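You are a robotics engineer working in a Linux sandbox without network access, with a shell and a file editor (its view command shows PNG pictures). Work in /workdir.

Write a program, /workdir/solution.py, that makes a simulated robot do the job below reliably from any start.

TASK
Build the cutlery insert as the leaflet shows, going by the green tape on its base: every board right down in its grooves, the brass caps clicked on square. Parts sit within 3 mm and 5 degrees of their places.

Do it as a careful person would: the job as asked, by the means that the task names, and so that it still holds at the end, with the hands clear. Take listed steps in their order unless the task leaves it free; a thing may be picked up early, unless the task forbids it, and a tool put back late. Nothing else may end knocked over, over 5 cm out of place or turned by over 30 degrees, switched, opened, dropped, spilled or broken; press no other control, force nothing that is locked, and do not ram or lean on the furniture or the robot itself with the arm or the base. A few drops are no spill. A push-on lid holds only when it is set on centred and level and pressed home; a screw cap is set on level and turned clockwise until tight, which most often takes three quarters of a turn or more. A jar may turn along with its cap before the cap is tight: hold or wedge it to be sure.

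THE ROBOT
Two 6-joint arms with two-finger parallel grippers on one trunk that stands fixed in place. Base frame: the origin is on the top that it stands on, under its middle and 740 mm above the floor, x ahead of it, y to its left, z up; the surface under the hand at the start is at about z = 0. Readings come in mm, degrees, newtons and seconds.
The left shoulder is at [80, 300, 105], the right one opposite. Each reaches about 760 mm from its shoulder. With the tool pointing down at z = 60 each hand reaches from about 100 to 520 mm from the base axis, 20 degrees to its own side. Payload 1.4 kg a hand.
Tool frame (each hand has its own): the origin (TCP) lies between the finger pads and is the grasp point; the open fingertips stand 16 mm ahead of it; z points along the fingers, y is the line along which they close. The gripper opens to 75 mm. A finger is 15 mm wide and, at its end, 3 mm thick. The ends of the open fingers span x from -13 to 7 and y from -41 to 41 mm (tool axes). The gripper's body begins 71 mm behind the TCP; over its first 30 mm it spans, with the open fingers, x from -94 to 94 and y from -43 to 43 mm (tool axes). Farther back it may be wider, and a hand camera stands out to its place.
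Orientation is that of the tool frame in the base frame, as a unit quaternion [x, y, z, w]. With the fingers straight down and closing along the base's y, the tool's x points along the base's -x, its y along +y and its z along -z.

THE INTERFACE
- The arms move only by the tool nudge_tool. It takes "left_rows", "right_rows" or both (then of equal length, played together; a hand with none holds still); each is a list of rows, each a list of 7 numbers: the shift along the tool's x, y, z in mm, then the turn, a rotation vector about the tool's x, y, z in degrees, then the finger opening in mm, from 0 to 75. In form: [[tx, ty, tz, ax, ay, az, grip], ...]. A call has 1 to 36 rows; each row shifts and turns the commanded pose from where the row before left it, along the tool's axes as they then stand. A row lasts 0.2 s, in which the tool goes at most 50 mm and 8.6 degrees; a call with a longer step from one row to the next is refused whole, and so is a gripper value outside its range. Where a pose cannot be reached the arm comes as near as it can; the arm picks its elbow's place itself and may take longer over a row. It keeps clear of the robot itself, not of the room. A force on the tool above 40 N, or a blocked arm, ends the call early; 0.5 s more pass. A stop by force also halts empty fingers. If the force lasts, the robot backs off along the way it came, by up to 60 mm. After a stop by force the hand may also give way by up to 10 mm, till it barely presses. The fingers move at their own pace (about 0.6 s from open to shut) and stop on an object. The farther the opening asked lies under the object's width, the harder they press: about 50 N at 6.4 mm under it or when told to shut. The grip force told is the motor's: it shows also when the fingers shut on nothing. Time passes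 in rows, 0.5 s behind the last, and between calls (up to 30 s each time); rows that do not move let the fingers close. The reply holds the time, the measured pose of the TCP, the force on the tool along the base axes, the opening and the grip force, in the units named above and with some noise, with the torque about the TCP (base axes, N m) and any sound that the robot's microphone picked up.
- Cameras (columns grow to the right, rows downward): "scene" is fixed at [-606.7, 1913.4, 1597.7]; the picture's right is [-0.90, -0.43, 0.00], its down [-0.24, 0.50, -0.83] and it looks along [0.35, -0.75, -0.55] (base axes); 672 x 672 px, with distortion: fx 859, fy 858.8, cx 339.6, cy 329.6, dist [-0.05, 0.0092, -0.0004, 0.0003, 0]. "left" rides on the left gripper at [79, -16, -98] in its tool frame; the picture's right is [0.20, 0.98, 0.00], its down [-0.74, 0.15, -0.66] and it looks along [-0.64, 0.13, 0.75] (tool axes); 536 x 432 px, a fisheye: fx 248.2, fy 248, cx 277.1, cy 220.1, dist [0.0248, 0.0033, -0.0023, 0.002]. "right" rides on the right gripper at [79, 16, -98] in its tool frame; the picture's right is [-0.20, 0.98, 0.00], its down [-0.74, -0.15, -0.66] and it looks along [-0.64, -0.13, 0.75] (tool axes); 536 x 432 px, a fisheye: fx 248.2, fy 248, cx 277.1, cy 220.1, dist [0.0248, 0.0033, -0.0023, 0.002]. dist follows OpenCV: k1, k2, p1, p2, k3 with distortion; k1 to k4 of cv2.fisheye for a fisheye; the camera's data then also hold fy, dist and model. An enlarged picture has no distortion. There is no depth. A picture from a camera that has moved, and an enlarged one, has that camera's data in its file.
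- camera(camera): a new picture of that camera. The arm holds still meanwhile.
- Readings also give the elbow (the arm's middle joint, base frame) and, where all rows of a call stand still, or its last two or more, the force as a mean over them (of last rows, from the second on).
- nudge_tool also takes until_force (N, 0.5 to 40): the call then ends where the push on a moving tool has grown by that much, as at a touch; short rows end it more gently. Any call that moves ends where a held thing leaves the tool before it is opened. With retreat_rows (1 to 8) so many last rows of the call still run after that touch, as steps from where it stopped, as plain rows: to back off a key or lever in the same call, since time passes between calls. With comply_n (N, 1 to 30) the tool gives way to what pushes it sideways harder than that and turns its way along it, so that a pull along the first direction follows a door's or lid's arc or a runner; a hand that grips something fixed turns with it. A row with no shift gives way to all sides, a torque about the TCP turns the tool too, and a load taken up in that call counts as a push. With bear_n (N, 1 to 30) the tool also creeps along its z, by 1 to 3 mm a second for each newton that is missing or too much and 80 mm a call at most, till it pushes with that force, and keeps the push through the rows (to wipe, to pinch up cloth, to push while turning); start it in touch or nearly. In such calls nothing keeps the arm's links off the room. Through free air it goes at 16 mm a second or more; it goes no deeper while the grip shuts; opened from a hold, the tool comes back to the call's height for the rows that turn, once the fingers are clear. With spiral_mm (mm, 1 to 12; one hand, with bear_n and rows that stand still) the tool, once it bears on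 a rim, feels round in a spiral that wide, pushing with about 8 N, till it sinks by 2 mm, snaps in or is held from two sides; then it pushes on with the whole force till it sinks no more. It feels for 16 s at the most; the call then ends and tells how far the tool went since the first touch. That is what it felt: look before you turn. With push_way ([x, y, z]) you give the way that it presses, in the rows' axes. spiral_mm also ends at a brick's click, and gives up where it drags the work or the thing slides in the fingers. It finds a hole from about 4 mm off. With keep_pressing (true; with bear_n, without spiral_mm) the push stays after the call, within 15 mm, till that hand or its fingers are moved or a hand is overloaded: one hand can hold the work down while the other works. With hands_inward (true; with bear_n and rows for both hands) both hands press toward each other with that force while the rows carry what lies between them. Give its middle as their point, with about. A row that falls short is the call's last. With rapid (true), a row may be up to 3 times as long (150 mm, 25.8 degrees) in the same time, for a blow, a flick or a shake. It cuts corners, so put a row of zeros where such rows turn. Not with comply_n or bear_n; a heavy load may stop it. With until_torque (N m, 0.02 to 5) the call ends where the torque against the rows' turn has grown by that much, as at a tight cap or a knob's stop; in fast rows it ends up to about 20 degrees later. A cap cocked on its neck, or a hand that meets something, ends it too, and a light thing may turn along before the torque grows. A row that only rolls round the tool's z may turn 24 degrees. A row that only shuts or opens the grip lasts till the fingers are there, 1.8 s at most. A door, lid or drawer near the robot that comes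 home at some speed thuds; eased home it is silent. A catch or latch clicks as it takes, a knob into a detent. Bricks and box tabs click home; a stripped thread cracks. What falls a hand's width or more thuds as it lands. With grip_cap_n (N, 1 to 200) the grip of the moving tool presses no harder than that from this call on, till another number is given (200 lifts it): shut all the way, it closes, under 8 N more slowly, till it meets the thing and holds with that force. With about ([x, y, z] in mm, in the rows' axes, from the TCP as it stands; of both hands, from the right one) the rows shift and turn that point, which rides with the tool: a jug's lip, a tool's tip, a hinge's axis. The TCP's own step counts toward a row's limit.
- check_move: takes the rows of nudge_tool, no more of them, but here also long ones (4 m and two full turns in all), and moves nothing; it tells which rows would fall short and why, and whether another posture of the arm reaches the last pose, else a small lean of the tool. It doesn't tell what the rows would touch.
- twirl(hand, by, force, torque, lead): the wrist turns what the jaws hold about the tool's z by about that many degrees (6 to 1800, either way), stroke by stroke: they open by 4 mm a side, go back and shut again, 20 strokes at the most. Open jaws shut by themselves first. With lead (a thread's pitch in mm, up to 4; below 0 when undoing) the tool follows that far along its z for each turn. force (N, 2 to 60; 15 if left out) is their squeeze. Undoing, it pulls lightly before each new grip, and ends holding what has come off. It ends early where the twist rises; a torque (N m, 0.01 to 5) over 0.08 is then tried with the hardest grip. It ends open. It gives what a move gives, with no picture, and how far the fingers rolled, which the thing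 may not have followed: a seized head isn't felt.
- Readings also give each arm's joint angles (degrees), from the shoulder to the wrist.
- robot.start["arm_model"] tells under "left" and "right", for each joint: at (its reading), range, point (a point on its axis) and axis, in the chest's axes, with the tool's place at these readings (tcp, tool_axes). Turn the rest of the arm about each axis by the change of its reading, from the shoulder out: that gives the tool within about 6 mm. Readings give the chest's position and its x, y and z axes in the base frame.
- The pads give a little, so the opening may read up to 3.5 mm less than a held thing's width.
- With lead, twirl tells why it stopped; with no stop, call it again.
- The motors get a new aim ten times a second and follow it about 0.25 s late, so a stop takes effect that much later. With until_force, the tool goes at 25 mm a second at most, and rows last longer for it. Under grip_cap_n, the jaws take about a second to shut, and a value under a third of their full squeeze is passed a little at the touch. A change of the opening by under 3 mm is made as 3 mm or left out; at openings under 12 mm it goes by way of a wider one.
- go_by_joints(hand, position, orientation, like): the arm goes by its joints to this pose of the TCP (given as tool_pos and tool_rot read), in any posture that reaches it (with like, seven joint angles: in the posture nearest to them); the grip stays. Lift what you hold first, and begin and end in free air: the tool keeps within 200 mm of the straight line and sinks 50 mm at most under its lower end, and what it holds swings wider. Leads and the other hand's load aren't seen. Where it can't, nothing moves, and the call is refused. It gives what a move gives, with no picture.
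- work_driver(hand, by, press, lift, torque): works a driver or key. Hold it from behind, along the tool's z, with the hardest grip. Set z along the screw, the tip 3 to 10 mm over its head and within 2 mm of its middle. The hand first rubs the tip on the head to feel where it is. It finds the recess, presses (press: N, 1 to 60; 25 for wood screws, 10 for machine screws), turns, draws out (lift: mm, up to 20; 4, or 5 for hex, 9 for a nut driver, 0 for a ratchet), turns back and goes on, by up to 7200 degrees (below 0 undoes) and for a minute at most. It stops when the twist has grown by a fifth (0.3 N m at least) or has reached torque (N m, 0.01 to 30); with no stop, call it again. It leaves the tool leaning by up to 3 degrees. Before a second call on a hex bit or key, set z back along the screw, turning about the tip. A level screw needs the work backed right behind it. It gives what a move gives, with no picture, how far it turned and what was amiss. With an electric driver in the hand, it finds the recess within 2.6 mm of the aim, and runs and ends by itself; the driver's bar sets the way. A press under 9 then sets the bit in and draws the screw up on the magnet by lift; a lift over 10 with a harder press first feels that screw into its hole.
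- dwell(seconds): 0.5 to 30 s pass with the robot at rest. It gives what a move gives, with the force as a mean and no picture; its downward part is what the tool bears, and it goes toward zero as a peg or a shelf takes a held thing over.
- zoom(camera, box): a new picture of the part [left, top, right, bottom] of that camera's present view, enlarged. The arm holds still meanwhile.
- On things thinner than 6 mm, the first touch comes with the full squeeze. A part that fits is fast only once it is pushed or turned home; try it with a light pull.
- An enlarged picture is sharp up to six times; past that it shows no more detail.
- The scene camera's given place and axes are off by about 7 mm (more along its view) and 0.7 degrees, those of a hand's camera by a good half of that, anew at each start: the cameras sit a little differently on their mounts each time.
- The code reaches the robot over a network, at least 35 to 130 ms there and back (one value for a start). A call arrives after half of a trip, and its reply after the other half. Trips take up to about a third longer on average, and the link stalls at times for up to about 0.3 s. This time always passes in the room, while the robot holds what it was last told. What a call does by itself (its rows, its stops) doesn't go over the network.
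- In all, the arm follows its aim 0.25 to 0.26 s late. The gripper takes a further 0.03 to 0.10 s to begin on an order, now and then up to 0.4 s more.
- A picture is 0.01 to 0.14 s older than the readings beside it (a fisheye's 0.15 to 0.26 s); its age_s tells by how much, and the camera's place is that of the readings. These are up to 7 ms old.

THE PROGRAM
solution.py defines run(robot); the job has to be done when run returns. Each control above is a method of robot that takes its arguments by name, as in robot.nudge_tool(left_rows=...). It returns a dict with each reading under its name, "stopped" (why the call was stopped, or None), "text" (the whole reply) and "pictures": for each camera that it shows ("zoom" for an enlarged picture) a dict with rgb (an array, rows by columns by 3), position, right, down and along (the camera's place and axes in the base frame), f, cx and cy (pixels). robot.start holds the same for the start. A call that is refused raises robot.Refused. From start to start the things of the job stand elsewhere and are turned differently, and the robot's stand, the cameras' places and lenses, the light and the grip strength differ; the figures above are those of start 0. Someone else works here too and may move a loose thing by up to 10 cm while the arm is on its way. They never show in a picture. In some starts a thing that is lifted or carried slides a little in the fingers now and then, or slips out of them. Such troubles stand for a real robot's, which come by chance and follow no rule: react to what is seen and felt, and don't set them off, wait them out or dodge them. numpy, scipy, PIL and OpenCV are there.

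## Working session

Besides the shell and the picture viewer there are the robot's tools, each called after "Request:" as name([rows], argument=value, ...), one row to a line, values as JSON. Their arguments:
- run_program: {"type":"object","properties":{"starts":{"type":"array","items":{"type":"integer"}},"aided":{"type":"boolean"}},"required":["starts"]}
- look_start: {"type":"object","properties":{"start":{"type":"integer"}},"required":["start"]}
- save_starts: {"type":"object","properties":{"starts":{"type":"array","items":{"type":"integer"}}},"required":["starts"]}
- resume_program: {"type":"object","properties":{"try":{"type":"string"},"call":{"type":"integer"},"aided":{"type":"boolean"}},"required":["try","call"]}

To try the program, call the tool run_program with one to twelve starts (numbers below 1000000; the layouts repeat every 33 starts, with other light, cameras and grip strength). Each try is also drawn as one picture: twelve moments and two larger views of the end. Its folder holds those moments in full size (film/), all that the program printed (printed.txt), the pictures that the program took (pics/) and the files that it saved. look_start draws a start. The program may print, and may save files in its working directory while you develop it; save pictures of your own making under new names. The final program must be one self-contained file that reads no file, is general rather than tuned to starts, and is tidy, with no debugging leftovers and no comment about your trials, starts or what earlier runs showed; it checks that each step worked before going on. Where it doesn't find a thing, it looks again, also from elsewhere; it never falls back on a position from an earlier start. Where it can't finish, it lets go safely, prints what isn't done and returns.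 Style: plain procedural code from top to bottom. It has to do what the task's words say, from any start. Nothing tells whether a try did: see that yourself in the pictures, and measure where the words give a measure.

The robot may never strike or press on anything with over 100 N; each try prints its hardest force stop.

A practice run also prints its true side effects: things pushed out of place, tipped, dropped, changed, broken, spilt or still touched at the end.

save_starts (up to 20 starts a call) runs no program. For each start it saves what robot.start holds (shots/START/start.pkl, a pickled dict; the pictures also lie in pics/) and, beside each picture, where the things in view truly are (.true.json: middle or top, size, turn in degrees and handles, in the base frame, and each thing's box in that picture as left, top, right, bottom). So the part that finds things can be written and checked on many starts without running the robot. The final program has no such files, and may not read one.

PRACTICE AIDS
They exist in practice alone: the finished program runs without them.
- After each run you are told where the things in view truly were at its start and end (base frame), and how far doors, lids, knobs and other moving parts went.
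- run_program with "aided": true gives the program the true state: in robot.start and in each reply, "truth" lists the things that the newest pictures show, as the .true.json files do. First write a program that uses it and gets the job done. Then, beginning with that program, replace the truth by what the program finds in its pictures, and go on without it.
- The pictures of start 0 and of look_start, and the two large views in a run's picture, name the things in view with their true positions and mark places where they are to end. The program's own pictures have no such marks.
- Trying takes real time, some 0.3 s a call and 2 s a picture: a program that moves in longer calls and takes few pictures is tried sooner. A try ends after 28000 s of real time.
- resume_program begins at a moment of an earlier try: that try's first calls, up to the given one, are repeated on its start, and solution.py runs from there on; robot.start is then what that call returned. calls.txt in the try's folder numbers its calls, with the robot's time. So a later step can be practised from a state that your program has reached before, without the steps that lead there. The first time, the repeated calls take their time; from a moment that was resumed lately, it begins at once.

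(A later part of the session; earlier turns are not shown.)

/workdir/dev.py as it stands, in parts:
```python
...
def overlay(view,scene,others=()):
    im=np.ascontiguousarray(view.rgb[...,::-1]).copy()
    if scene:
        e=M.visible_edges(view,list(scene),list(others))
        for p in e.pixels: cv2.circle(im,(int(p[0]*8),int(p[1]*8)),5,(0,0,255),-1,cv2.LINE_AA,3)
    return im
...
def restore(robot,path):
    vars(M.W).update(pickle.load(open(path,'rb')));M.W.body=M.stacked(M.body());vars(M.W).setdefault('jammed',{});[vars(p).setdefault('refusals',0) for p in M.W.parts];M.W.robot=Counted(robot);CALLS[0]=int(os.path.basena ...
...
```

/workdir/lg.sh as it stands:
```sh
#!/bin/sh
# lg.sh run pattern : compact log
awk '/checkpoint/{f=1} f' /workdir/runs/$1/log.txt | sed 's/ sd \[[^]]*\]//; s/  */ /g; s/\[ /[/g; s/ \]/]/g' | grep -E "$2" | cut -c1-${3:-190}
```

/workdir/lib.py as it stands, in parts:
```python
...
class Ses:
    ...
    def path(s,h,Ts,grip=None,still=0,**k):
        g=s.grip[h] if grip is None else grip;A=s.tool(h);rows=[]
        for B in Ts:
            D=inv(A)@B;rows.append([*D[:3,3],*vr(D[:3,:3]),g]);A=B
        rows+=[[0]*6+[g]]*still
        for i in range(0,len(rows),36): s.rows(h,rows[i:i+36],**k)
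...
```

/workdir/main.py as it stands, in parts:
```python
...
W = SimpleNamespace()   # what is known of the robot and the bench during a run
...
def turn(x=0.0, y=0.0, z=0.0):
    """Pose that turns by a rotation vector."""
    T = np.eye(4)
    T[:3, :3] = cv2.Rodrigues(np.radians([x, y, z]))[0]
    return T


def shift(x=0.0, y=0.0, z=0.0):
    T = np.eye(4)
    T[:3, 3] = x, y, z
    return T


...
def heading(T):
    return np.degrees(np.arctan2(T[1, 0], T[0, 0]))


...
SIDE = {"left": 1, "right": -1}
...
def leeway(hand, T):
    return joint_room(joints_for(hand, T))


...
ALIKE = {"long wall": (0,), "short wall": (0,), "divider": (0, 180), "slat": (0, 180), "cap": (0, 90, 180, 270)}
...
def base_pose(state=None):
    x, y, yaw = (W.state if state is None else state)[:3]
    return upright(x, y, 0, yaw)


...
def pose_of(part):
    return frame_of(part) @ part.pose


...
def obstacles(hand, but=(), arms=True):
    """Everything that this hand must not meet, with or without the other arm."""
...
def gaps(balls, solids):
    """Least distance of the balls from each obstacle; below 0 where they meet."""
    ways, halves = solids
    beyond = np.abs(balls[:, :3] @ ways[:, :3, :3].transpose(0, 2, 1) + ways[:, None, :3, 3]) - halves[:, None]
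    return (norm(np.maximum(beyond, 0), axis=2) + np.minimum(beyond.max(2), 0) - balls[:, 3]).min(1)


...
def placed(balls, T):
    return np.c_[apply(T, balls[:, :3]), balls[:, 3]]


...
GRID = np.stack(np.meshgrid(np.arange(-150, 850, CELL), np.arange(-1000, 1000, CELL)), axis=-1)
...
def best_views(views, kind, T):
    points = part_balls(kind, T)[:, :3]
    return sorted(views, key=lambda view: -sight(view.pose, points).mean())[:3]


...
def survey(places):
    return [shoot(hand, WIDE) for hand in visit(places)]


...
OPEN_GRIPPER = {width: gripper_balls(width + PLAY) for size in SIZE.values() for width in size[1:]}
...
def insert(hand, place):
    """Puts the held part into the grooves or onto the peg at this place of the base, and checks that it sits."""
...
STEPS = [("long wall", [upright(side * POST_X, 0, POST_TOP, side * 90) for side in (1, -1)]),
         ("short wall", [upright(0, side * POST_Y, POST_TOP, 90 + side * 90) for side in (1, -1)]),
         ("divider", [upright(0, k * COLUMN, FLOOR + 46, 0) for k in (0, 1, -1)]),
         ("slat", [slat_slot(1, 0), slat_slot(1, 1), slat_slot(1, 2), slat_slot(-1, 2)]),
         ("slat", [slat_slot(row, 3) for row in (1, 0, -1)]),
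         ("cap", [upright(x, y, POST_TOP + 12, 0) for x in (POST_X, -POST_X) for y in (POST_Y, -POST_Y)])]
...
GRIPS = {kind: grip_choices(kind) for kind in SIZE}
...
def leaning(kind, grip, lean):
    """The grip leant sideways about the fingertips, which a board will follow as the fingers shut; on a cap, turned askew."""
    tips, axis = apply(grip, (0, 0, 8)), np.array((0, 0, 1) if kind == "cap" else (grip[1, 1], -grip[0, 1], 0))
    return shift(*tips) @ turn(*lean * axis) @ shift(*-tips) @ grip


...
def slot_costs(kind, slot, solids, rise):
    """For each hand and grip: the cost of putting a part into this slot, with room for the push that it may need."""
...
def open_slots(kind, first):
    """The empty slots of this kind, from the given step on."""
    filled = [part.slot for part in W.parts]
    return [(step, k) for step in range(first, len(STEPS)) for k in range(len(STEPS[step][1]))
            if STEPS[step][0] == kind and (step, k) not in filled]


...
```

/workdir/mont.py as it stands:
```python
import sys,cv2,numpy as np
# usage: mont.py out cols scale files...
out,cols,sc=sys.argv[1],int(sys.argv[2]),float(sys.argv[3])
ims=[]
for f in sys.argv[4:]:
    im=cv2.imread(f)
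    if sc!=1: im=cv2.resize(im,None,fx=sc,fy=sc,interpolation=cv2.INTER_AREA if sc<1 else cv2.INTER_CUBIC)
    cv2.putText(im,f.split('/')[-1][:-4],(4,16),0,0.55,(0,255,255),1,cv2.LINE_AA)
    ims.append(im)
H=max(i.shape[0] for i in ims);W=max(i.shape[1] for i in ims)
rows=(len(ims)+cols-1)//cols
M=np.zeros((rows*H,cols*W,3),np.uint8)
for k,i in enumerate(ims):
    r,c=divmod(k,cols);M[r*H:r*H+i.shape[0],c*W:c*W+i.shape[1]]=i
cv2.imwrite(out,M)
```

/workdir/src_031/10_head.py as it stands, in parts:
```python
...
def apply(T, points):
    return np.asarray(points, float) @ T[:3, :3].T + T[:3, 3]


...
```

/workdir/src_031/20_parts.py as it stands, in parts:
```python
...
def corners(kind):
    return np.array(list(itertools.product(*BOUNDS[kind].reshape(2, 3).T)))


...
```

View /workdir/runs/031_start7/film.png

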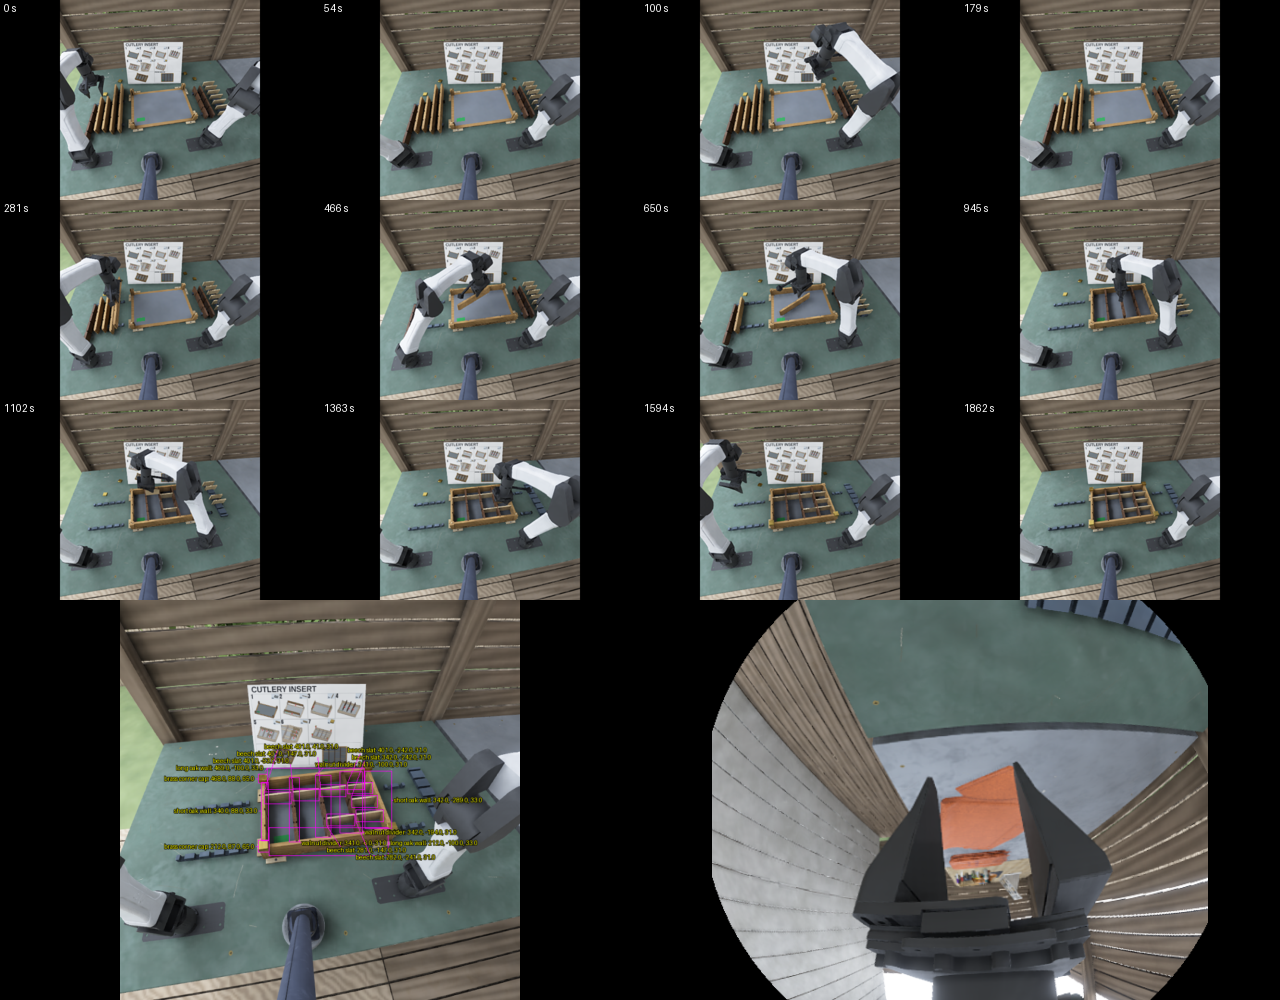

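View /workdir/runs/031_start17/film.png

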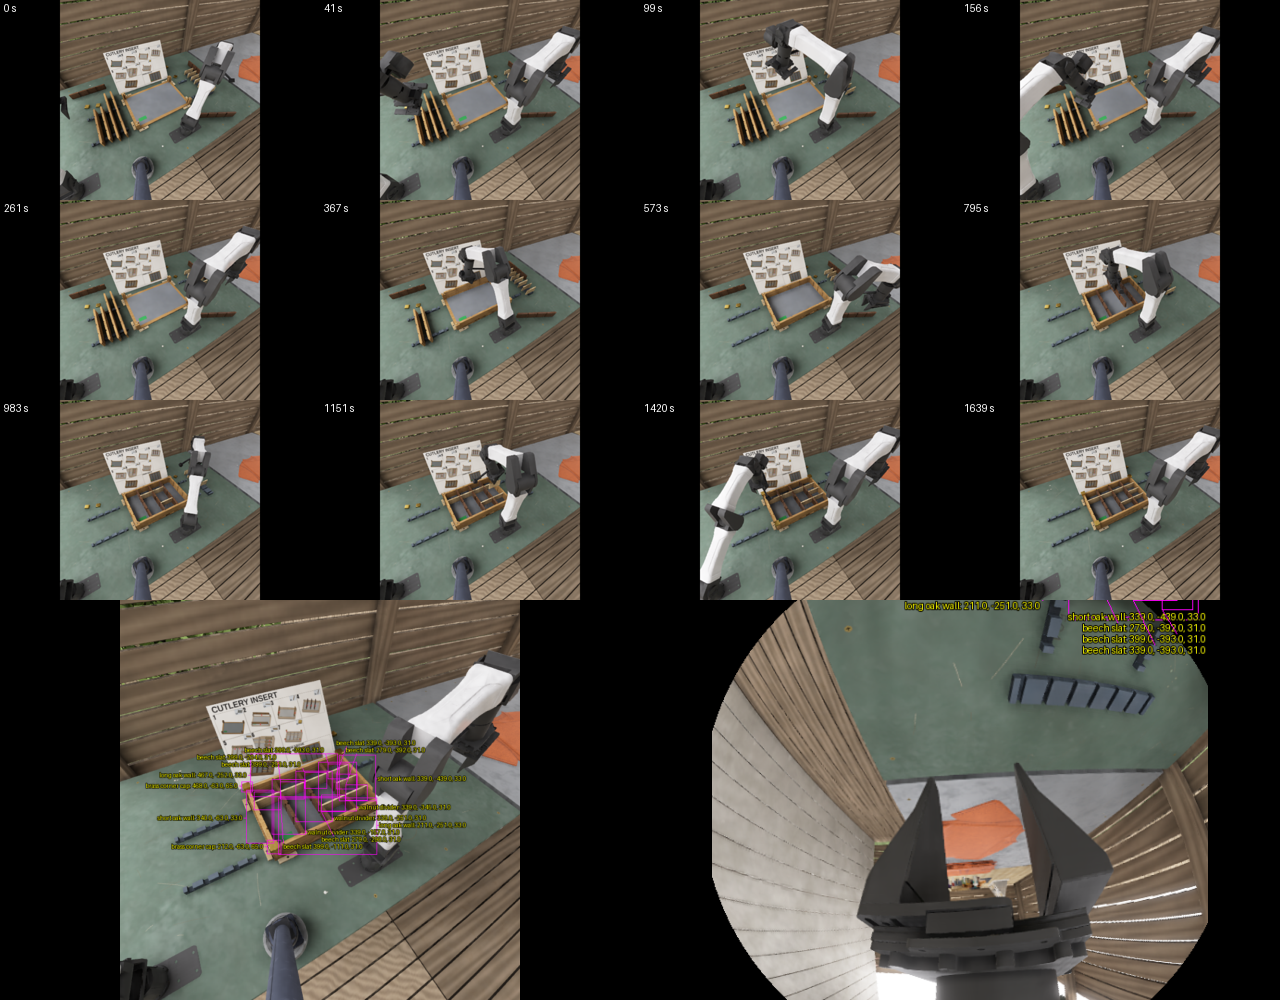

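```bash
cd /workdir
./lg.sh 031_start17 "^(3[1-7][0-9]) " 260
```

```text
311 home [-0.76 -0.99 0.24 0.17 -0.33 0.03] F [0.3 0.1 2.] 11.60 
311 [024] base right share 1.00 n 112 [-0.93 -1.77 -0.39 -0.07 0.2 -0.01] [(1.0)]
311 [025] base scene share 0.89 n 503 [-0.04 0.04 -0.01 0.01 -0.01 0.01] [(0.89)]
311 [026] held long wall share 0.79 n 245 0.76 [-0.05 0.25 1.04 -0.25 -0.07 -0.05] [(0.78)]
311 feet [0.5 -0.45 -0.18 0.53 -1.45 0.83] pose [0.36 -0.65 0.32 -0.35 -0.17 -0.16] true [212, -250, 33] y-90.0 t0
317 [027] base right share 0.95 n 304 [-1.2 -0.59 -0.04 0.1 0.33 0.05] [(0.95)]
317 [028] base scene share 0.93 n 567 [-0.11 -0.05 0.01 -0.01 0.01 -0.01] [(0.93)]
317 [029] part long wall share 0.90 n 350 0.74 [0.16 -0.4 -0. -0.8 0.03 -0.02]
317 check [0.17 1.15 0.17] 0.74 true [212, -250, 33] y-90.0 t0
317 checkpoint 185 real 363
317 plan long wall [367.28 44.77 55.86] right grip [-28. 0. -22.] -10.00 lean 0 to [128. 0. 58.] 90.00 cost 7.81 7.77
325 [030] part long wall share 0.81 n 324 0.83 [2. 0.34 6.25 1.73 0.21 -0.08]
325 [031] part long wall share 0.72 n 245 0.05 [14.1 -0.49 8.49 -1.57 0.01 -0.11]
325 [032] part long wall share 0.66 n 261 0.11 [0.57 -0.1 6.38 1.89 0.61 -0.19]
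325 [033] part long wall share 0.64 n 227 0.09 [8.94 -0.13 9.01 -1.53 -1.71 -0.3]
325 [034] part long wall share 0.79 n 274 0.81 [2.18 0.42 5.81 1.72 -0.01 -0.03]
325 [035] part long wall share 0.75 n 228 0.05 [14.76 -0.71 8.56 -1.47 2.32 0.]
330 [036] part long wall share 0.82 n 366 0.76 [-1.62 0.31 3.96 -0.48 -0.24 -0.02]
332 [037] part long wall share 0.84 n 365 0.67 [-0.47 0.41 3.08 0.03 -0.85 0.03]
335 down [-1.59 0.92 -1.14 -0.05 0.02 0.11] F [0.6 0. 0.7] 31.60 
337 shut [-1.08 0.2 0.08 -0.04 -0.21 0.22] F [0.5 0.2 -0.2] 11.60 
339 [038] held long wall share 0.91 n 94 0.80 [0.73 0.24 -4.95 -0.1 0.39 0.22] [(0.91)]
348 [039] base right share 0.98 n 293 [-2.11 1.65 0.62 0.26 -0.03 0.02] [(0.98)]
348 [040] base scene share 0.93 n 661 [-0.17 -0.05 0.04 -0.01 -0.06 -0.02] [(0.93)]
348 [041] held long wall share 0.89 n 425 0.87 [0.68 -0.59 -2.88 0.15 0.6 -0.11] [(0.93)]
348 feet [-1.74 -1.47 69.01 -1.77 -2.54 62.47] pose [-0.84 -2.55 65.73 0.62 1.05 -0.17] true [471, -252, 98] y90.0 t1
352 [042] base right share 0.98 n 273 [-1.79 1.34 0.68 0.23 0. 0.01] [(0.98)]
352 [043] base scene share 0.93 n 655 [-0.01 0. 0.01 -0. -0.02 -0.01] [(0.93)]
352 [044] held long wall share 0.89 n 428 0.87 [0.05 -0.43 -0.56 1.09 0.3 -0.18] [(0.92)]
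352 feet [0.02 1.81 55.93 0.01 2.04 54.48] pose [0.26 0.69 55.19 1.41 0.28 0.03] true [467, -250, 88] y90.0 t1
355 [045] base right share 0.98 n 268 [-1.15 1.2 0.85 0.26 -0.03 -0.02] [(0.98)]
355 [046] base scene share 0.93 n 652 [0.03 0.02 -0. -0. -0.01 -0.01] [(0.93)]
355 [047] held long wall share 0.94 n 453 0.86 [0.19 0.2 0.56 -1.12 -0.18 0.01] [(0.97)]
355 feet [0.49 -0.53 56.28 0.46 0.15 56.62] pose [0.4 0.72 56.45 -1.05 -0.09 0.11] true [468, -250, 89] y90.0 t1
359 felt [0.46 0.52 -0.63 0.15 -0.02 0.11] F [-0.1 0. -1.1] 11.60 
359 [048] base right share 0.98 n 241 [-1.28 1.01 0.44 0.22 -0.05 -0.02] [(0.98)]
359 [049] base scene share 0.93 n 648 [0.02 -0.02 -0.03 -0.01 0. 0.] [(0.93)]
359 [050] held long wall share 0.88 n 415 0.86 [0.26 0.13 -0.32 1.39 -0. 0.03] [(0.91)]
359 feet [-0.21 1.65 37.19 -0.19 1.03 37.77] pose [-0.24 0.21 37.46 1.3 -0.05 -0.1] true [468, -250, 70] y90.0 t1
361 home [-0.44 0.63 0.65 -0.07 -0.1 0.06] F [-0.2 -0.3 -2.2] 11.60 
361 [051] base right share 1.00 n 224 [-1.04 1.15 0.69 0.26 -0.06 0.06] [(1.0)]
361 [052] base scene share 0.93 n 642 [-0.04 0.01 -0.08 0.02 0.02 -0.02] [(0.93)]
361 [053] held long wall share 0.87 n 406 0.82 [0.06 0.04 -0.49 0.71 -0.39 0.21] [(0.88)]
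361 feet [0.73 1.08 19.19 0.7 1.64 22.14] pose [0.33 0.65 20.66 0.81 -0.44 0.09] true [468, -250, 54] y90.0 t1
364 home [-1.94 0.59 -11.16 0.73 -0.02 -0.01] F [2.3 0.4 8.3] 11.60 
364 [054] base right share 1.00 n 152 [-0.7 0.7 -0.08 0.09 -0.06 -0.08] [(1.0)]
364 [055] base scene share 0.93 n 574 [0.06 -0.02 0.02 -0.01 -0.06 0.01] [(0.93)]
364 [056] held long wall share 0.84 n 386 0.81 [-0.15 -0.1 1.07 1.11 0.22 0.02] [(0.85)]
364 feet [0.1 1.28 13.18 0.1 1.39 12.95] pose [0.14 0.98 13.07 0.4 0.05 0.02] true [468, -250, 46] y90.0 t1
367 home [-2.86 0.26 -11.54 0.49 -0.01 -0.03] F [2.7 0.8 15.3] 11.60 
367 [057] base right share 1.00 n 194 [-0.93 0.66 -0.42 0.02 -0.01 -0.1] [(1.0)]
367 [058] base scene share 0.93 n 580 [-0.01 -0.01 -0.03 -0.01 -0.01 -0.01] [(0.93)]
367 [059] held long wall share 0.84 n 383 0.80 [-0.27 0.33 0.65 1.07 0.09 0.15] [(0.84)]
367 feet [0.35 0.95 12.9 0.32 1.71 12.95] pose [0.34 0.85 12.92 0.55 0.01 0.12] true [468, -250, 46] y90.0 t1
370 STOP stopped in row 8 (right hand): the force on the tool passed its limit at 41 N (the readings are from after the stop); the commanded pose is now the measured one [] [4.3 24.9 87.6 60.4 79.4 -82.8] [456.73 -296.53 60.58] 11.90
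370 TROUBLE stopped in row 8 (right hand): the force on the tool passed its limit at 41 N (the readings are from after the stop); the commanded pose is now the measured one
375 put down 5.02 [70. 0. 58.] 90.00
```

```bash
cd /workdir && ./lg.sh 031_start7 "^(16[5-9][0-9]|17[0-2][0-9]) " 260; grep -n "confirm cap" runs/031_start17/log.txt | cut -c1-200; ls runs/031_start17/ck
```

```text
1651 [499] base left share 0.86 n 293 [0.74 1.11 -1. 0.01 0.14 -0.05] [(0.86)]
1651 [500] base scene share 0.83 n 1786 [-0.03 0.03 0.08 0. -0. -0.01] [(0.83)]
1651 [501] part cap share 0.98 n 106 0.98 [-1.05 0.14 -0.52 -0.11 0.13 -0.22]
1651 check [1.13 0.19 0.58] 0.97 true [468, 88, 65] y0.0 t0
1651 checkpoint 1022 real 2114
1651 plan cap [637.1 -363.56 12.28] right grip [0. 0. -4.54] -45.00 lean 0 to [128. -188. 70.] 90.00 cost 38.36 47.99
1670 [502] part cap share 0.91 n 94 0.91 [4.24 -8.33 -0.46 0.22 0.32 -4.7]
1670 [503] part cap share 0.90 n 93 0.90 [-0.18 -2.67 -1.22 0.26 0.45 2.61]
1673 [504] part cap share 0.88 n 94 0.88 [-0.09 -0.04 0.25 -0.42 0.15 -0.24]
1673 [505] part cap share 0.88 n 95 0.88 [0.44 -3.07 -0.82 0.2 -0.06 0.28]
1676 down [-1.84 -0.27 -1.58 0.05 0.07 -0.09] F [0.7 -1. -0.1] 48.00 
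1678 shut [-0.26 0.1 -0.48 -0.19 0.07 -0.36] F [0. -0.4 0.1] 27.00 
1680 [506] held cap share 1.00 n 26 1.00 [0.06 -3.18 -1.79 13.57 0.39 -0.03] [(0.69), (0.87), (0.69), (1.0)]
1680 route right 5 4.00 37 [-9.1 40.9 68.9 27. 77.3 -13.1] [1.91 -12.48 132.09 0.74 90.64 1.49]
1691 [507] base right share 0.87 n 211 [0.94 -0.99 -0.95 -0.3 0.04 -0.31] [(0.87)]
1691 [508] base scene share 0.79 n 1682 [-0.01 0.1 -0.04 0.02 -0.01 0.02] [(0.79)]
1691 [509] held cap share 1.00 n 47 1.00 [-0.45 -1.78 -0.47 0.54 0.23 -0.08] [(1.12)]
1691 feet [0.23 -0.52 48.67 0.06 -0.35 49.33] pose [0.17 -0.74 49. 1.47 0.12 0.35] true -
1694 [510] base right share 0.81 n 191 [0.69 -0.84 -0.74 -0.27 0.06 -0.19] [(0.81), (0.81)]
1694 [511] base scene share 0.78 n 1602 [-0.01 -0. 0.03 0.01 -0.01 -0.] [(0.78)]
1694 [512] held cap share 0.94 n 45 0.94 [-0.13 -0.44 0.36 -0.03 0.03 -0.02] [(1.02)]
1694 feet [-1.07 -0.1 14.65 -0.95 -0.22 14.73] pose [-1. -0.2 14.69 0.19 0.02 -0.24] true -
1699 felt [-8.58 -0.46 -2.33 0.05 -1. -0.19] F [-3.5 0.4 4.3] 27.00 
1699 [513] base right share 0.69 n 222 [0.41 -1.28 -1.48 -0.45 0.11 -0.29] [(0.69), (0.69), (0.68), (0.65), (0.62), (0.68)]
1699 [514] base scene share 0.78 n 1594 [0.08 -0.05 0.01 0. 0.01 0.03] [(0.78)]
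1699 [515] held cap share 0.92 n 44 0.92 [0.23 0.22 0.16 -0.43 -0.01 0.03] [(0.98)]
1699 feet [0.23 -3.14 1.63 0.14 -3.06 0.92] pose [0.18 -2.79 1.27 -1.47 -0.02 0.18] true -
1702 press 8 [0.79 0.12 1.34 -0.27 -0.23 -0.03] F [3.9 0.1 4.1] 27.00 
1704 STOP stopped in row 4 (right hand): the arm was blocked; the commanded pose is now the measured one [] [1.9 -7.4 141. -14.3 90.6 1.3] [449.93 -284.84 79.75] 27.00
1704 TROUBLE stopped in row 4 (right hand): the arm was blocked; the commanded pose is now the measured one
1708 TROUBLE the hands cannot pass a cap between them
1712 TROUBLE the hands cannot pass a cap between them
1715 TROUBLE the hands cannot pass a cap between them
1727 search ['cap'] [468.95 -284.73 70.75] 5
410:238  confirm cap [506. 114.] 0.00 [499.01 119.02  11.38] 67.25 hue 0 q 0.90 [0.91 0.66 0.  ]
428:238  confirm cap [532. 192.] 0.00 [530.56 190.71  11.79] 65.70 hue 0 q 0.94 [0.97 0.94 0.04]
446:238  confirm cap [ 478. -538.] 30.00 [ 478.   -537.74   11.95] 28.15 hue 0 q 0.94 [0.97 0.72 0.91]
464:238  confirm cap [ 574. -788.] 30.00 [ 567.99 -791.15   12.15] 28.18 hue 0 q 0.35 [0.01 0.07 0.15]
482:238  confirm cap [ 634. -550.] 0.00 [ 636.8  -550.08   12.22] 1.96 hue 0 q 0.89 [0.87 1.   0.  ]
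0109.pkl
0185.pkl
0286.pkl
0323.pkl
0374.pkl
0425.pkl
0477.pkl
0510.pkl
0547.pkl
0581.pkl
0615.pkl
0649.pkl
0691.pkl
0724.pkl
0756.pkl
0796.pkl
0885.pkl
0918.pkl
0963.pkl
```

```bash
cd /workdir/runs/031_start17 && python ../../mont.py /tmp/m.png 3 0.8 ov/054.jpg ov/056.jpg 2>&1 | tail -1; python - <<'E'
import cv2
a=cv2.imread('ov/059.jpg');b=cv2.imread('ov/053.jpg')
import numpy as np
cv2.imwrite('/tmp/m.png',np.vstack([a,b]))
print(a.shape)
E
cat calls.txt | sed -n 205,232p | cut -c1-200
```

```text
(536, 1608, 3)
205 351.5 s zoom
206 351.6 s zoom
207 351.7 s zoom
208 354.6 s nudge_tool
209 354.6 s zoom
210 354.7 s zoom
211 354.8 s zoom
212 358.7 s nudge_tool
213 358.7 s zoom
214 358.8 s zoom
215 359.0 s zoom
216 361.2 s nudge_tool
217 361.3 s zoom
218 361.3 s zoom
219 361.5 s zoom
220 364.2 s nudge_tool
221 364.2 s zoom
222 364.3 s zoom
223 364.4 s zoom
224 366.7 s nudge_tool
225 366.8 s zoom
226 366.8 s zoom
227 367.0 s zoom
228 369.5 s nudge_tool
229 371.0 s nudge_tool
230 371.8 s go_by_joints
231 374.6 s nudge_tool
232 375.4 s go_by_joints
```

View /tmp/m.png

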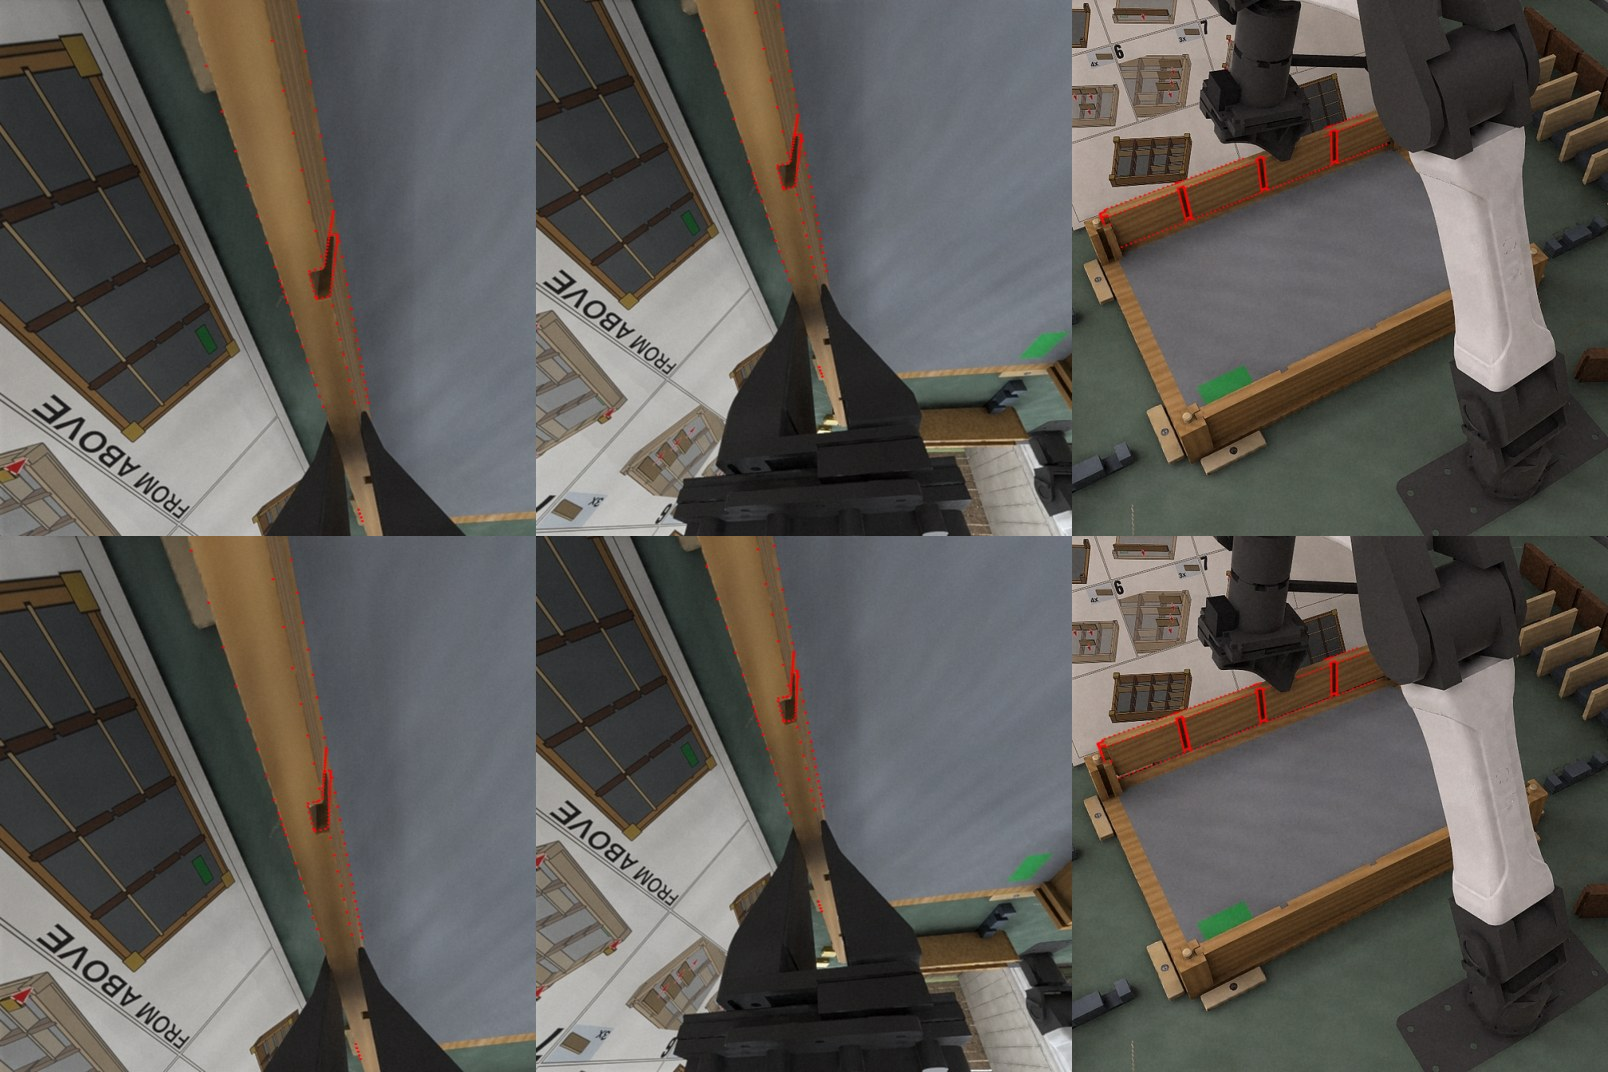

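```bash
cd /workdir && ./lg.sh 031_start17 "^(48[3-9]|49[0-9]|50[0-9]|51[0-9]|52[0-9]) " 200; for r in 024_start3 024_start6 031_start17 031_start7 023_start2 021_start2; do echo $r; ./lg.sh $r " home | feet |plan" 400 | awk '/plan/{printf "\n%s %s:",$3,$4} / home /{h=1; f=$0; sub(/.*F \[/,"",f); sub(/\].*/,"",f); split(f,a," "); printf " F%s",a[3]} / feet /{if(h){gsub(/[\[\]]/,""); printf "(%.0f,%.0f)",$5,$8}; h=0}'; echo; done 2>/dev/null | grep -v "cap" | awk 'NF>4 || NF==1'
```

```text
483 [118] base right share 0.94 n 484 [-1.14 0.78 0.45 0.4 0.02 -0.15] [(0.94)]
483 [119] base scene share 0.90 n 482 [0. 0. -0.01 -0.01 0.01 0.] [(0.9)]
483 [120] part short wall share 0.67 n 268 0.75 [-0.26 0.55 0.53 -0.48 -0.07 0.01]
483 check [0.26 0.57 0.73] 0.56 true [340, -63, 33] y180.0 t0
483 checkpoint 323 real 607
483 plan short wall [324.18 132.19 51.67] right grip [-30. 0. -22.] -26.00 lean 0 to [0. -188. 58.] 0.00 cost 4.43 15.76
489 [121] part short wall share 0.38 n 130 0.23 [8.01 2.1 1.01 -2.06 1.22 0.09]
489 [122] part short wall share 0.56 n 236 0.28 [-2.31 -2.06 1.53 1.55 -0.4 0.19]
489 [123] part short wall share 0.36 n 83 0.20 [20.48 2.16 0.31 -1.75 -0.32 0.07]
489 [124] part short wall share 0.36 n 83 0.16 [-20.41 -2.22 0.38 1.74 0.3 0.1]
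489 [125] part short wall share 0.43 n 107 0.12 [4.67 1.86 0.08 -1.83 0.01 0.3]
489 [126] part short wall share 0.60 n 197 0.28 [-3.59 -1.88 1.38 1.61 -0.26 0.22]
489 TROUBLE a short wall stands otherwise than was planned for
494 plan short wall [267.91 136.5 53.05] right grip [14. 0. -22.] 10.00 lean 0 to [0. -188. 58.] 0.00 cost 6.60 21.80
505 [127] part short wall share 0.35 n 75 0.04 [11.21 2.14 0.44 0.17 -0. -0.02]
505 [128] part short wall share 0.57 n 106 0.52 [0.49 -2.14 0.76 0.55 0.13 -0.03]
505 [129] part short wall share 0.35 n 60 0.14 [-1.48 2.22 0.18 -0.02 0.07 0.06]
505 [130] part short wall share 0.48 n 72 0.25 [-2.62 -2.14 0.69 0.35 -0.18 -0.03]
505 [131] part short wall share 0.41 n 78 0.06 [5.72 2.16 0.4 0.08 -0.13 -0.01]
505 [132] part short wall share 0.60 n 102 0.54 [0.49 -2.17 0.72 0.44 0.17 -0.02]
505 TROUBLE a short wall stands otherwise than was planned for
509 plan short wall [328.27 131.96 53.55] right grip [-30. 0. -22.] -26.00 lean 0 to [0. -188. 58.] 0.00 cost 6.72 15.76
520 [133] part short wall share 0.87 n 410 0.90 [1.72 0.49 9.12 2.81 -0.31 -0.07]
520 [134] part short wall share 0.75 n 245 0.80 [-1.64 -0.61 9.44 -2.75 0.32 -0.08]
520 [135] part short wall share 0.55 n 193 0.11 [2.96 0.1 7.16 2.97 0.03 -0.04]
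520 [136] part short wall share 0.42 n 99 0.15 [-16.76 -1.67 -0.46 0.81 0.1 -0.35]
520 [137] part short wall share 0.77 n 356 0.61 [3.11 0.11 7.63 3.06 -0.27 -0.03]
520 [138] part short wall share 0.44 n 127 0.39 [1.6 -1.25 3.04 -0.86 0.77 0.17]
524 [139] part short wall share 0.85 n 435 0.92 [-0.08 -1.76 -0.73 0.31 0.07 -0.01]
527 down [-0.08 0.65 -2.32 0.05 0.09 -0.23] F [-0.2 0.5 0.9] 32.30 
529 shut [0.5 0.44 -2.26 -0.08 0.2 -0.31] F [0.6 1. 0.4] 11.60 
024_start3
024_start6
031_start17
long wall: F-2.2(19,22) F8.3(13,13) F15.3(13,13)
031_start7
short wall: F-0.2(23,24) F4.5(-1,3) F9.(1,3) F16.7(1,1)
023_start2
slat [274.53: F10.1(19,17) F11.7(18,16) F9.9(16,13) F13.5(21,20) F12.5(21,18) F15.6(23,21) F16.3(23,21) F16.4(23,20) F15.7(22,21) F14.5(22,20) F15.6(21,19) F13.8(21,19)
021_start2
```

```bash
cd /workdir && cat > /tmp/d17.py <<'E'
import sys; sys.path.insert(0,'/workdir')
import main as M, dev, pickle, numpy as np, os
os.chdir('/tmp')
from main import *
class R: 
    start=None; Refused=Exception
dev.restore(R,'/workdir/runs/031_start17/ck/0963.pkl')
M.meets_body=lambda h,a: False
part=[p for p in W.parts if p.kind=='cap' and not p.slot][0]
T=pose_of(part);print(T[:3,3],heading(T), base_pose()[:3,3])
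print('bench max x',GRID[W.bench][:,0].max())
solids=obstacles('right',but=[part],arms=False)
for c,g in GRIPS['cap']:
    for lean in (0,):
        X=T@leaning('cap',g,lean)
        lw=leeway('right',X)
        if lw>-3:
            gs=gaps(placed(OPEN_GRIPPER[28],X),solids)
            print(np.degrees(np.arcsin(g[2,0])),heading(g),'leeway %.1f %.1f'%(lw,leeway('right',shift(z=20)@X)),gs.min(),gs.argmin(),len(gs))
slot=[STEPS[5][1][k] for s,k in open_slots('cap',5)][0]
sol={h:obstacles(h,arms=False) for h in SIDE}
for yaw in ALIKE['cap']:
    print(yaw,slot_costs('cap',slot@turn(z=yaw),sol,24)[1].round(0)[:17])
print(W.jammed.values())
E
python /tmp/d17.py
```

```text
[ 640.54 -538.35   12.22] 3.3817933422486597 [ 331.34 -255.26    0.  ]
bench max x 816.0
-39.0 180.0 leeway 5.8 -9.4 -16.2107557228267 30 33
-42.000000000000014 180.0 leeway 18.8 13.6 -15.66670317200277 30 33
-45.00000000000001 180.0 leeway 27.5 23.8 -14.818747332187343 30 33
-48.00000000000001 180.0 leeway 34.6 31.6 -13.98129620696136 30 33
0 [18. 17. 16. 16. 17. 18. 19. 20. 21. 24. 28. 32. 36. 40. 44. 48. 54.]
90 [inf inf inf inf inf inf inf inf inf inf inf inf inf inf inf inf inf]
180 [inf inf inf inf inf inf inf inf inf inf inf inf inf inf inf inf inf]
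270 [18. 17. 16. 17. 18. 19. 20. 21. 22. 24. 28. 32. 36. 40. 44. 48. 65.]
dict_values([np.False_, np.False_, np.False_, np.False_, np.False_, np.False_, np.False_, np.False_, np.False_, np.False_, np.False_, np.False_, np.False_, np.False_, np.False_, np.False_, np.False_, np.False_, np.False_, np.False_, np.False_, np.False_, np.False_, np.False_, np.False_, np.False_, np.False_, np.False_, np.False_, np.False_, np.False_, np.False_, np.False_, np.False_, np.False_, np.False_, np.False_, np.False_, np.False_, np.False_, np.False_, False, np.False_, np.False_, False, False, False, False, False, False, False, False, False, False, False, False, False, False, False, np.False_, False, np.False_, False, np.False_, False, np.False_, False, False, False, False, False, False, False, False, False, False, False, False, False, False, False, False, np.False_, np.False_, np.False_, np.False_, np.False_, np.False_, np.False_, np.False_, np.False_, np.False_, np.False_, np.False_, np.False_, np.False_, np.False_, np.False_, np.False_, np.False_, np.False_, np.False_, np.False_, np.False_, np.False_, np.False_, np.False_, np.False_, np.False_, np.False_, np.False_, np.False_, np.False_, np.False_, np.False_, np.False_, np.False_, np.False_, np.False_, np.False_, np.False_, np.False_, np.False_, np.False_, np.False_, np.False_, np.False_, np.False_, np.False_, np.False_, np.False_, np.False_, np.False_, np.False_, np.False_, np.False_, np.False_, np.False_, np.False_, np.False_, np.False_, np.False_, np.False_, np.False_, np.False_, np.False_, np.False_, np.False_, np.False_, np.False_, np.False_, np.False_, np.False_, np.False_, np.False_, np.False_, np.False_, np.False_, np.False_, np.False_, np.False_, np.False_, np.False_, np.False_, np.False_, np.False_, np.False_, np.False_, np.False_,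 np.False_, np.False_, np.False_, np.False_, np.False_, np.False_, np.False_, np.False_, np.False_, np.False_, np.False_, np.False_, False, np.False_, np.False_, np.False_, False, np.False_, np.False_, np.False_, False, np.False_, np.False_, np.False_, np.False_, np.False_, np.False_, np.False_, np.False_, np.False_, np.False_, False, np.False_, np.False_, False, np.False_, np.False_, False, np.False_, np.False_, False, np.False_, np.False_, np.False_, np.False_, np.False_, np.False_, np.False_, np.False_, np.False_, np.False_, np.False_, np.False_, np.False_, np.False_, np.False_, np.False_, np.False_, np.False_, np.False_, np.False_, np.False_, np.False_, np.False_, np.False_, np.False_, np.False_, np.False_, np.False_, np.False_, np.False_, np.False_, np.False_, np.False_, np.False_, np.False_, np.False_, np.False_, np.False_, np.False_, np.False_, np.False_, np.False_, np.False_, np.False_, np.False_, np.False_, np.False_, np.False_, np.False_, np.False_, np.False_, np.False_, np.False_, np.False_, np.False_, np.False_, np.False_, np.False_, np.False_, np.False_, np.False_, np.False_, np.False_, False, np.False_, np.False_, np.False_, False, np.False_, np.False_, np.False_, False, np.False_, np.False_, np.False_, np.False_, np.False_, np.False_, np.False_, np.False_, np.False_, np.False_, False, np.False_, np.False_, False, np.False_, np.False_, False, np.False_, np.False_, False, np.False_, np.False_, np.False_, np.False_, np.False_, np.False_, np.False_, np.False_, np.False_, np.False_, np.False_, np.False_, np.False_, np.False_, np.False_, np.False_, np.False_, np.False_, np.False_, np.False_, np.False_, np.False_, np.False_, np.False_, np.False_, np.False_, np.False_, np.False_, np.False_, np.False_, np.False_, np.False_, np.False_, np.False_, np.False_, np.False_,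 np.False_, np.False_, np.False_, np.False_, np.False_, np.False_, np.False_, np.False_, np.False_, np.False_, np.False_, np.False_, np.False_, np.False_, np.False_, np.False_, np.False_, np.False_, np.False_, np.False_, np.False_, np.False_, np.False_, np.False_, np.False_, np.False_, np.False_, np.False_, np.False_, np.False_, np.False_, np.False_, np.False_, np.False_, np.False_, np.False_, np.False_, np.False_, np.False_, np.False_, np.False_, np.False_, np.False_, np.False_, np.False_, np.False_, np.False_, np.False_, np.False_, np.False_, np.False_, np.False_, np.False_, np.False_, np.False_, np.False_, np.False_, np.False_, np.False_, np.False_, np.False_, np.False_, np.False_, np.False_, np.False_, np.False_, np.False_, np.False_, np.False_, np.False_, np.False_, np.False_, np.False_, np.False_, np.False_, np.False_, np.False_, np.False_, np.False_, np.False_, np.False_, np.False_, np.False_, np.False_, np.False_, np.False_, np.False_, np.False_, np.False_, np.False_, np.False_, np.False_, np.False_, np.False_, np.False_, np.False_, np.False_, np.False_, np.False_, np.False_, np.False_, np.False_, np.False_, np.False_, np.False_, np.False_, np.False_, np.False_, np.False_, np.False_, np.False_, np.False_, np.False_, np.False_, np.False_, np.False_, np.False_, np.False_, np.False_, np.False_, np.False_, np.False_, np.False_, np.False_, np.False_, np.False_, np.False_, np.False_, np.False_, np.False_, np.False_, np.False_, np.False_, np.False_, np.False_, np.False_, np.False_, np.False_, np.False_, np.False_, np.False_, np.False_, np.False_, np.False_, np.False_, np.False_, np.False_, np.False_, np.False_, np.False_, np.False_, np.False_, np.False_, np.False_, np.False_, np.False_, np.False_, np.False_, np.False_, np.False_, np.False_, np.False_, np.False_, np.False_,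 np.False_, np.False_, np.False_, np.False_, np.False_, np.False_, np.False_, np.False_, np.False_, np.False_, np.False_, np.False_, np.False_, np.False_, np.False_, np.False_, np.False_, np.False_, np.False_, np.False_, np.False_, np.False_, np.False_, np.False_, np.False_, np.False_, np.False_, np.False_, np.False_, np.False_, np.False_, np.False_, np.False_, np.False_, np.False_, np.False_, np.False_, np.False_, np.False_, np.False_, np.False_, np.False_, np.False_, np.False_, np.False_, np.False_, np.False_, np.False_, np.False_, np.False_, np.False_, np.False_, np.False_, np.False_, np.False_, np.False_, np.False_, np.False_, np.False_, np.False_, np.False_, np.False_, np.False_, np.False_, np.False_, np.False_, np.False_, np.False_, np.False_, np.False_, np.False_, np.False_, np.False_, np.False_, np.False_, np.False_, np.False_, np.False_, np.False_, np.False_, np.False_, np.False_, np.False_, np.False_, np.False_, np.False_, np.False_, np.False_, np.False_, np.False_, np.False_, np.False_, np.False_, np.False_, np.False_, np.False_, np.False_, np.False_, np.False_, np.False_, np.False_, np.False_, np.False_, np.False_, np.False_, np.False_, np.False_, np.False_, np.False_, np.False_, np.False_, np.False_, np.False_, np.False_, np.False_, np.False_, np.False_, np.False_, np.False_, np.False_, np.False_, np.False_, np.False_, np.False_, np.False_, np.False_, np.False_, np.False_, np.False_, np.False_, np.False_, np.False_, np.False_, np.False_, np.False_, np.False_, np.False_, np.False_, np.False_, np.False_, np.False_, np.False_, np.False_, np.False_, np.False_, np.False_, np.False_, np.False_, np.False_, np.False_, np.False_, np.False_, np.False_, np.False_, np.False_, np.False_, np.False_, np.False_, np.False_, np.False_, np.False_, np.False_, np.False_, np.False_,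 np.False_, np.False_, np.False_, np.False_, np.False_, np.False_, np.False_, np.False_, np.False_, np.False_, np.False_, np.False_, np.False_, np.False_, np.False_, np.False_, np.False_, False, False, False, False, False, False, False, False, False, False, np.False_, np.False_, np.False_, np.False_, np.False_, np.False_, np.False_, np.False_, np.False_, np.False_, np.False_, np.False_, np.False_, np.False_, np.False_, np.False_, np.False_, np.False_, np.False_, np.False_, np.False_, np.False_, np.False_, np.False_, np.False_, False, False, False, False, False, False, False, False, False, False, np.False_, np.False_, np.False_, np.False_, np.False_, np.False_, np.False_, np.False_, False, False, False, False, False, False, True, True, True, np.False_, np.False_, np.False_, np.False_, np.False_, np.False_, np.False_, np.False_, False, False, False, False, False, False, False, False, False, False, False, False, False, np.False_, np.False_, np.False_, np.False_, np.False_, np.False_, np.False_, False, False, False, False, False, False, False, False, False, False, np.False_])
```

```bash
cd /workdir && sed -i '/W.jammed.values/d; /^slot=/,$d' /tmp/d17.py && cat >> /tmp/d17.py <<'E'
L=W.leaflet[0][1]
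print('leaflet',L[:3,3],heading(L), apply(L,corners('leaflet'))[[0,1,2,3]])
for lean in LEANS:
    best=[]
    for c,g in GRIPS['cap']:
        X=T@leaning('cap',g,lean)
        lw=min(leeway('right',X),leeway('right',shift(z=20)@X))
        if lw>0:
            gs=gaps(placed(OPEN_GRIPPER[28],X),solids)
            best.append((round(gs.min(),1),round(np.degrees(np.arcsin(g[2,0]))),round(lw,1)))
    print(lean,sorted(best)[-2:])
E
python /tmp/d17.py | tail -17; ls runs/031_start17/film | tail -3; ls runs/031_start17/pics | wc -l; grep -n "leaflet" runs/031_start17/log.txt | cut -c1-200
```

```text
-45.00000000000001 180.0 leeway 27.5 23.8 -14.818747332187343 30 33
-48.00000000000001 180.0 leeway 34.6 31.6 -13.98129620696136 30 33
leaflet [ 515.35 -264.62    0.9 ] -5.371434281452658 [[ 496.18 -476.25    2.22]
 [ 643.47 -487.91  272.46]
 [ 534.52  -52.99   -0.42]
 [ 681.82  -64.65  269.83]]
0 [(np.float64(-14.8), -45, np.float64(23.8)), (np.float64(-14.0), -48, np.float64(31.6))]
8 [(np.float64(-11.4), -45, np.float64(14.9)), (np.float64(-9.8), -48, np.float64(24.0))]
-8 [(np.float64(-17.5), -42, np.float64(20.2)), (np.float64(-17.4), -48, np.float64(36.4))]
16 [(np.float64(-4.9), -48, np.float64(11.0))]
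-16 [(np.float64(-23.8), -42, np.float64(23.7)), (np.float64(-23.4), -39, np.float64(12.1))]
24 [(np.float64(-60.7), -48, np.float64(8.4))]
-24 [(np.float64(-29.3), -42, np.float64(25.0)), (np.float64(-28.3), -39, np.float64(13.8))]
32 [(np.float64(-55.0), -48, np.float64(22.3)), (np.float64(-51.5), -45, np.float64(12.6))]
-32 [(np.float64(-33.7), -42, np.float64(24.3)), (np.float64(-32.2), -39, np.float64(13.0))]
40 [(np.float64(-50.8), -45, np.float64(22.1)), (np.float64(-48.3), -48, np.float64(30.1))]
-40 [(np.float64(-38.7), -42, np.float64(21.7)), (np.float64(-36.6), -39, np.float64(9.2))]
09_1151s.png
10_1420s.png
11_1639s.png
992
11:113  leaflet share 0.77 n 304 sd [0.52 0.31 0.8  0.17 0.48 0.16] [ 515.45 -272.56    0.51] -5.14 [(0.77), (0.36), (0.27), (0.15)]
45:238  leaflet share 0.54 n 232 sd [0.94 0.55 0.8  0.22 0.55 0.27] [ 515.35 -264.62    0.9 ] -5.17 [(0.54), (0.38), (0.41), (0.17)]
```

```bash
cd /workdir && python - <<'E'
import sys,pickle,cv2,numpy as np
sys.path.insert(0,'.')
import main as M, dev
from main import *
views,truth,d=pickle.load(open('runs/031_start17/dump/survey.pkl','rb'));vars(W).update(d)
cap=[p for p in W.parts if p.kind=='cap' and pose_of(p)[0,3]>600][0]
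T=pose_of(cap);ims=[]
for v in best_views(views,'cap',T):
    ims.append(dev.overlay(v,W.leaflet+[('cap',T)]))
cv2.imwrite('/tmp/m.png',np.hstack(ims))
print({t['name'] for t in truth})
for t in truth:
    if 'leaf' in t['name'] or 'stand' in t['name']: print(t)
E
```

```text
Traceback (most recent call last):
  File "<stdin>", line 6, in <module>
IndexError: list index out of range
```

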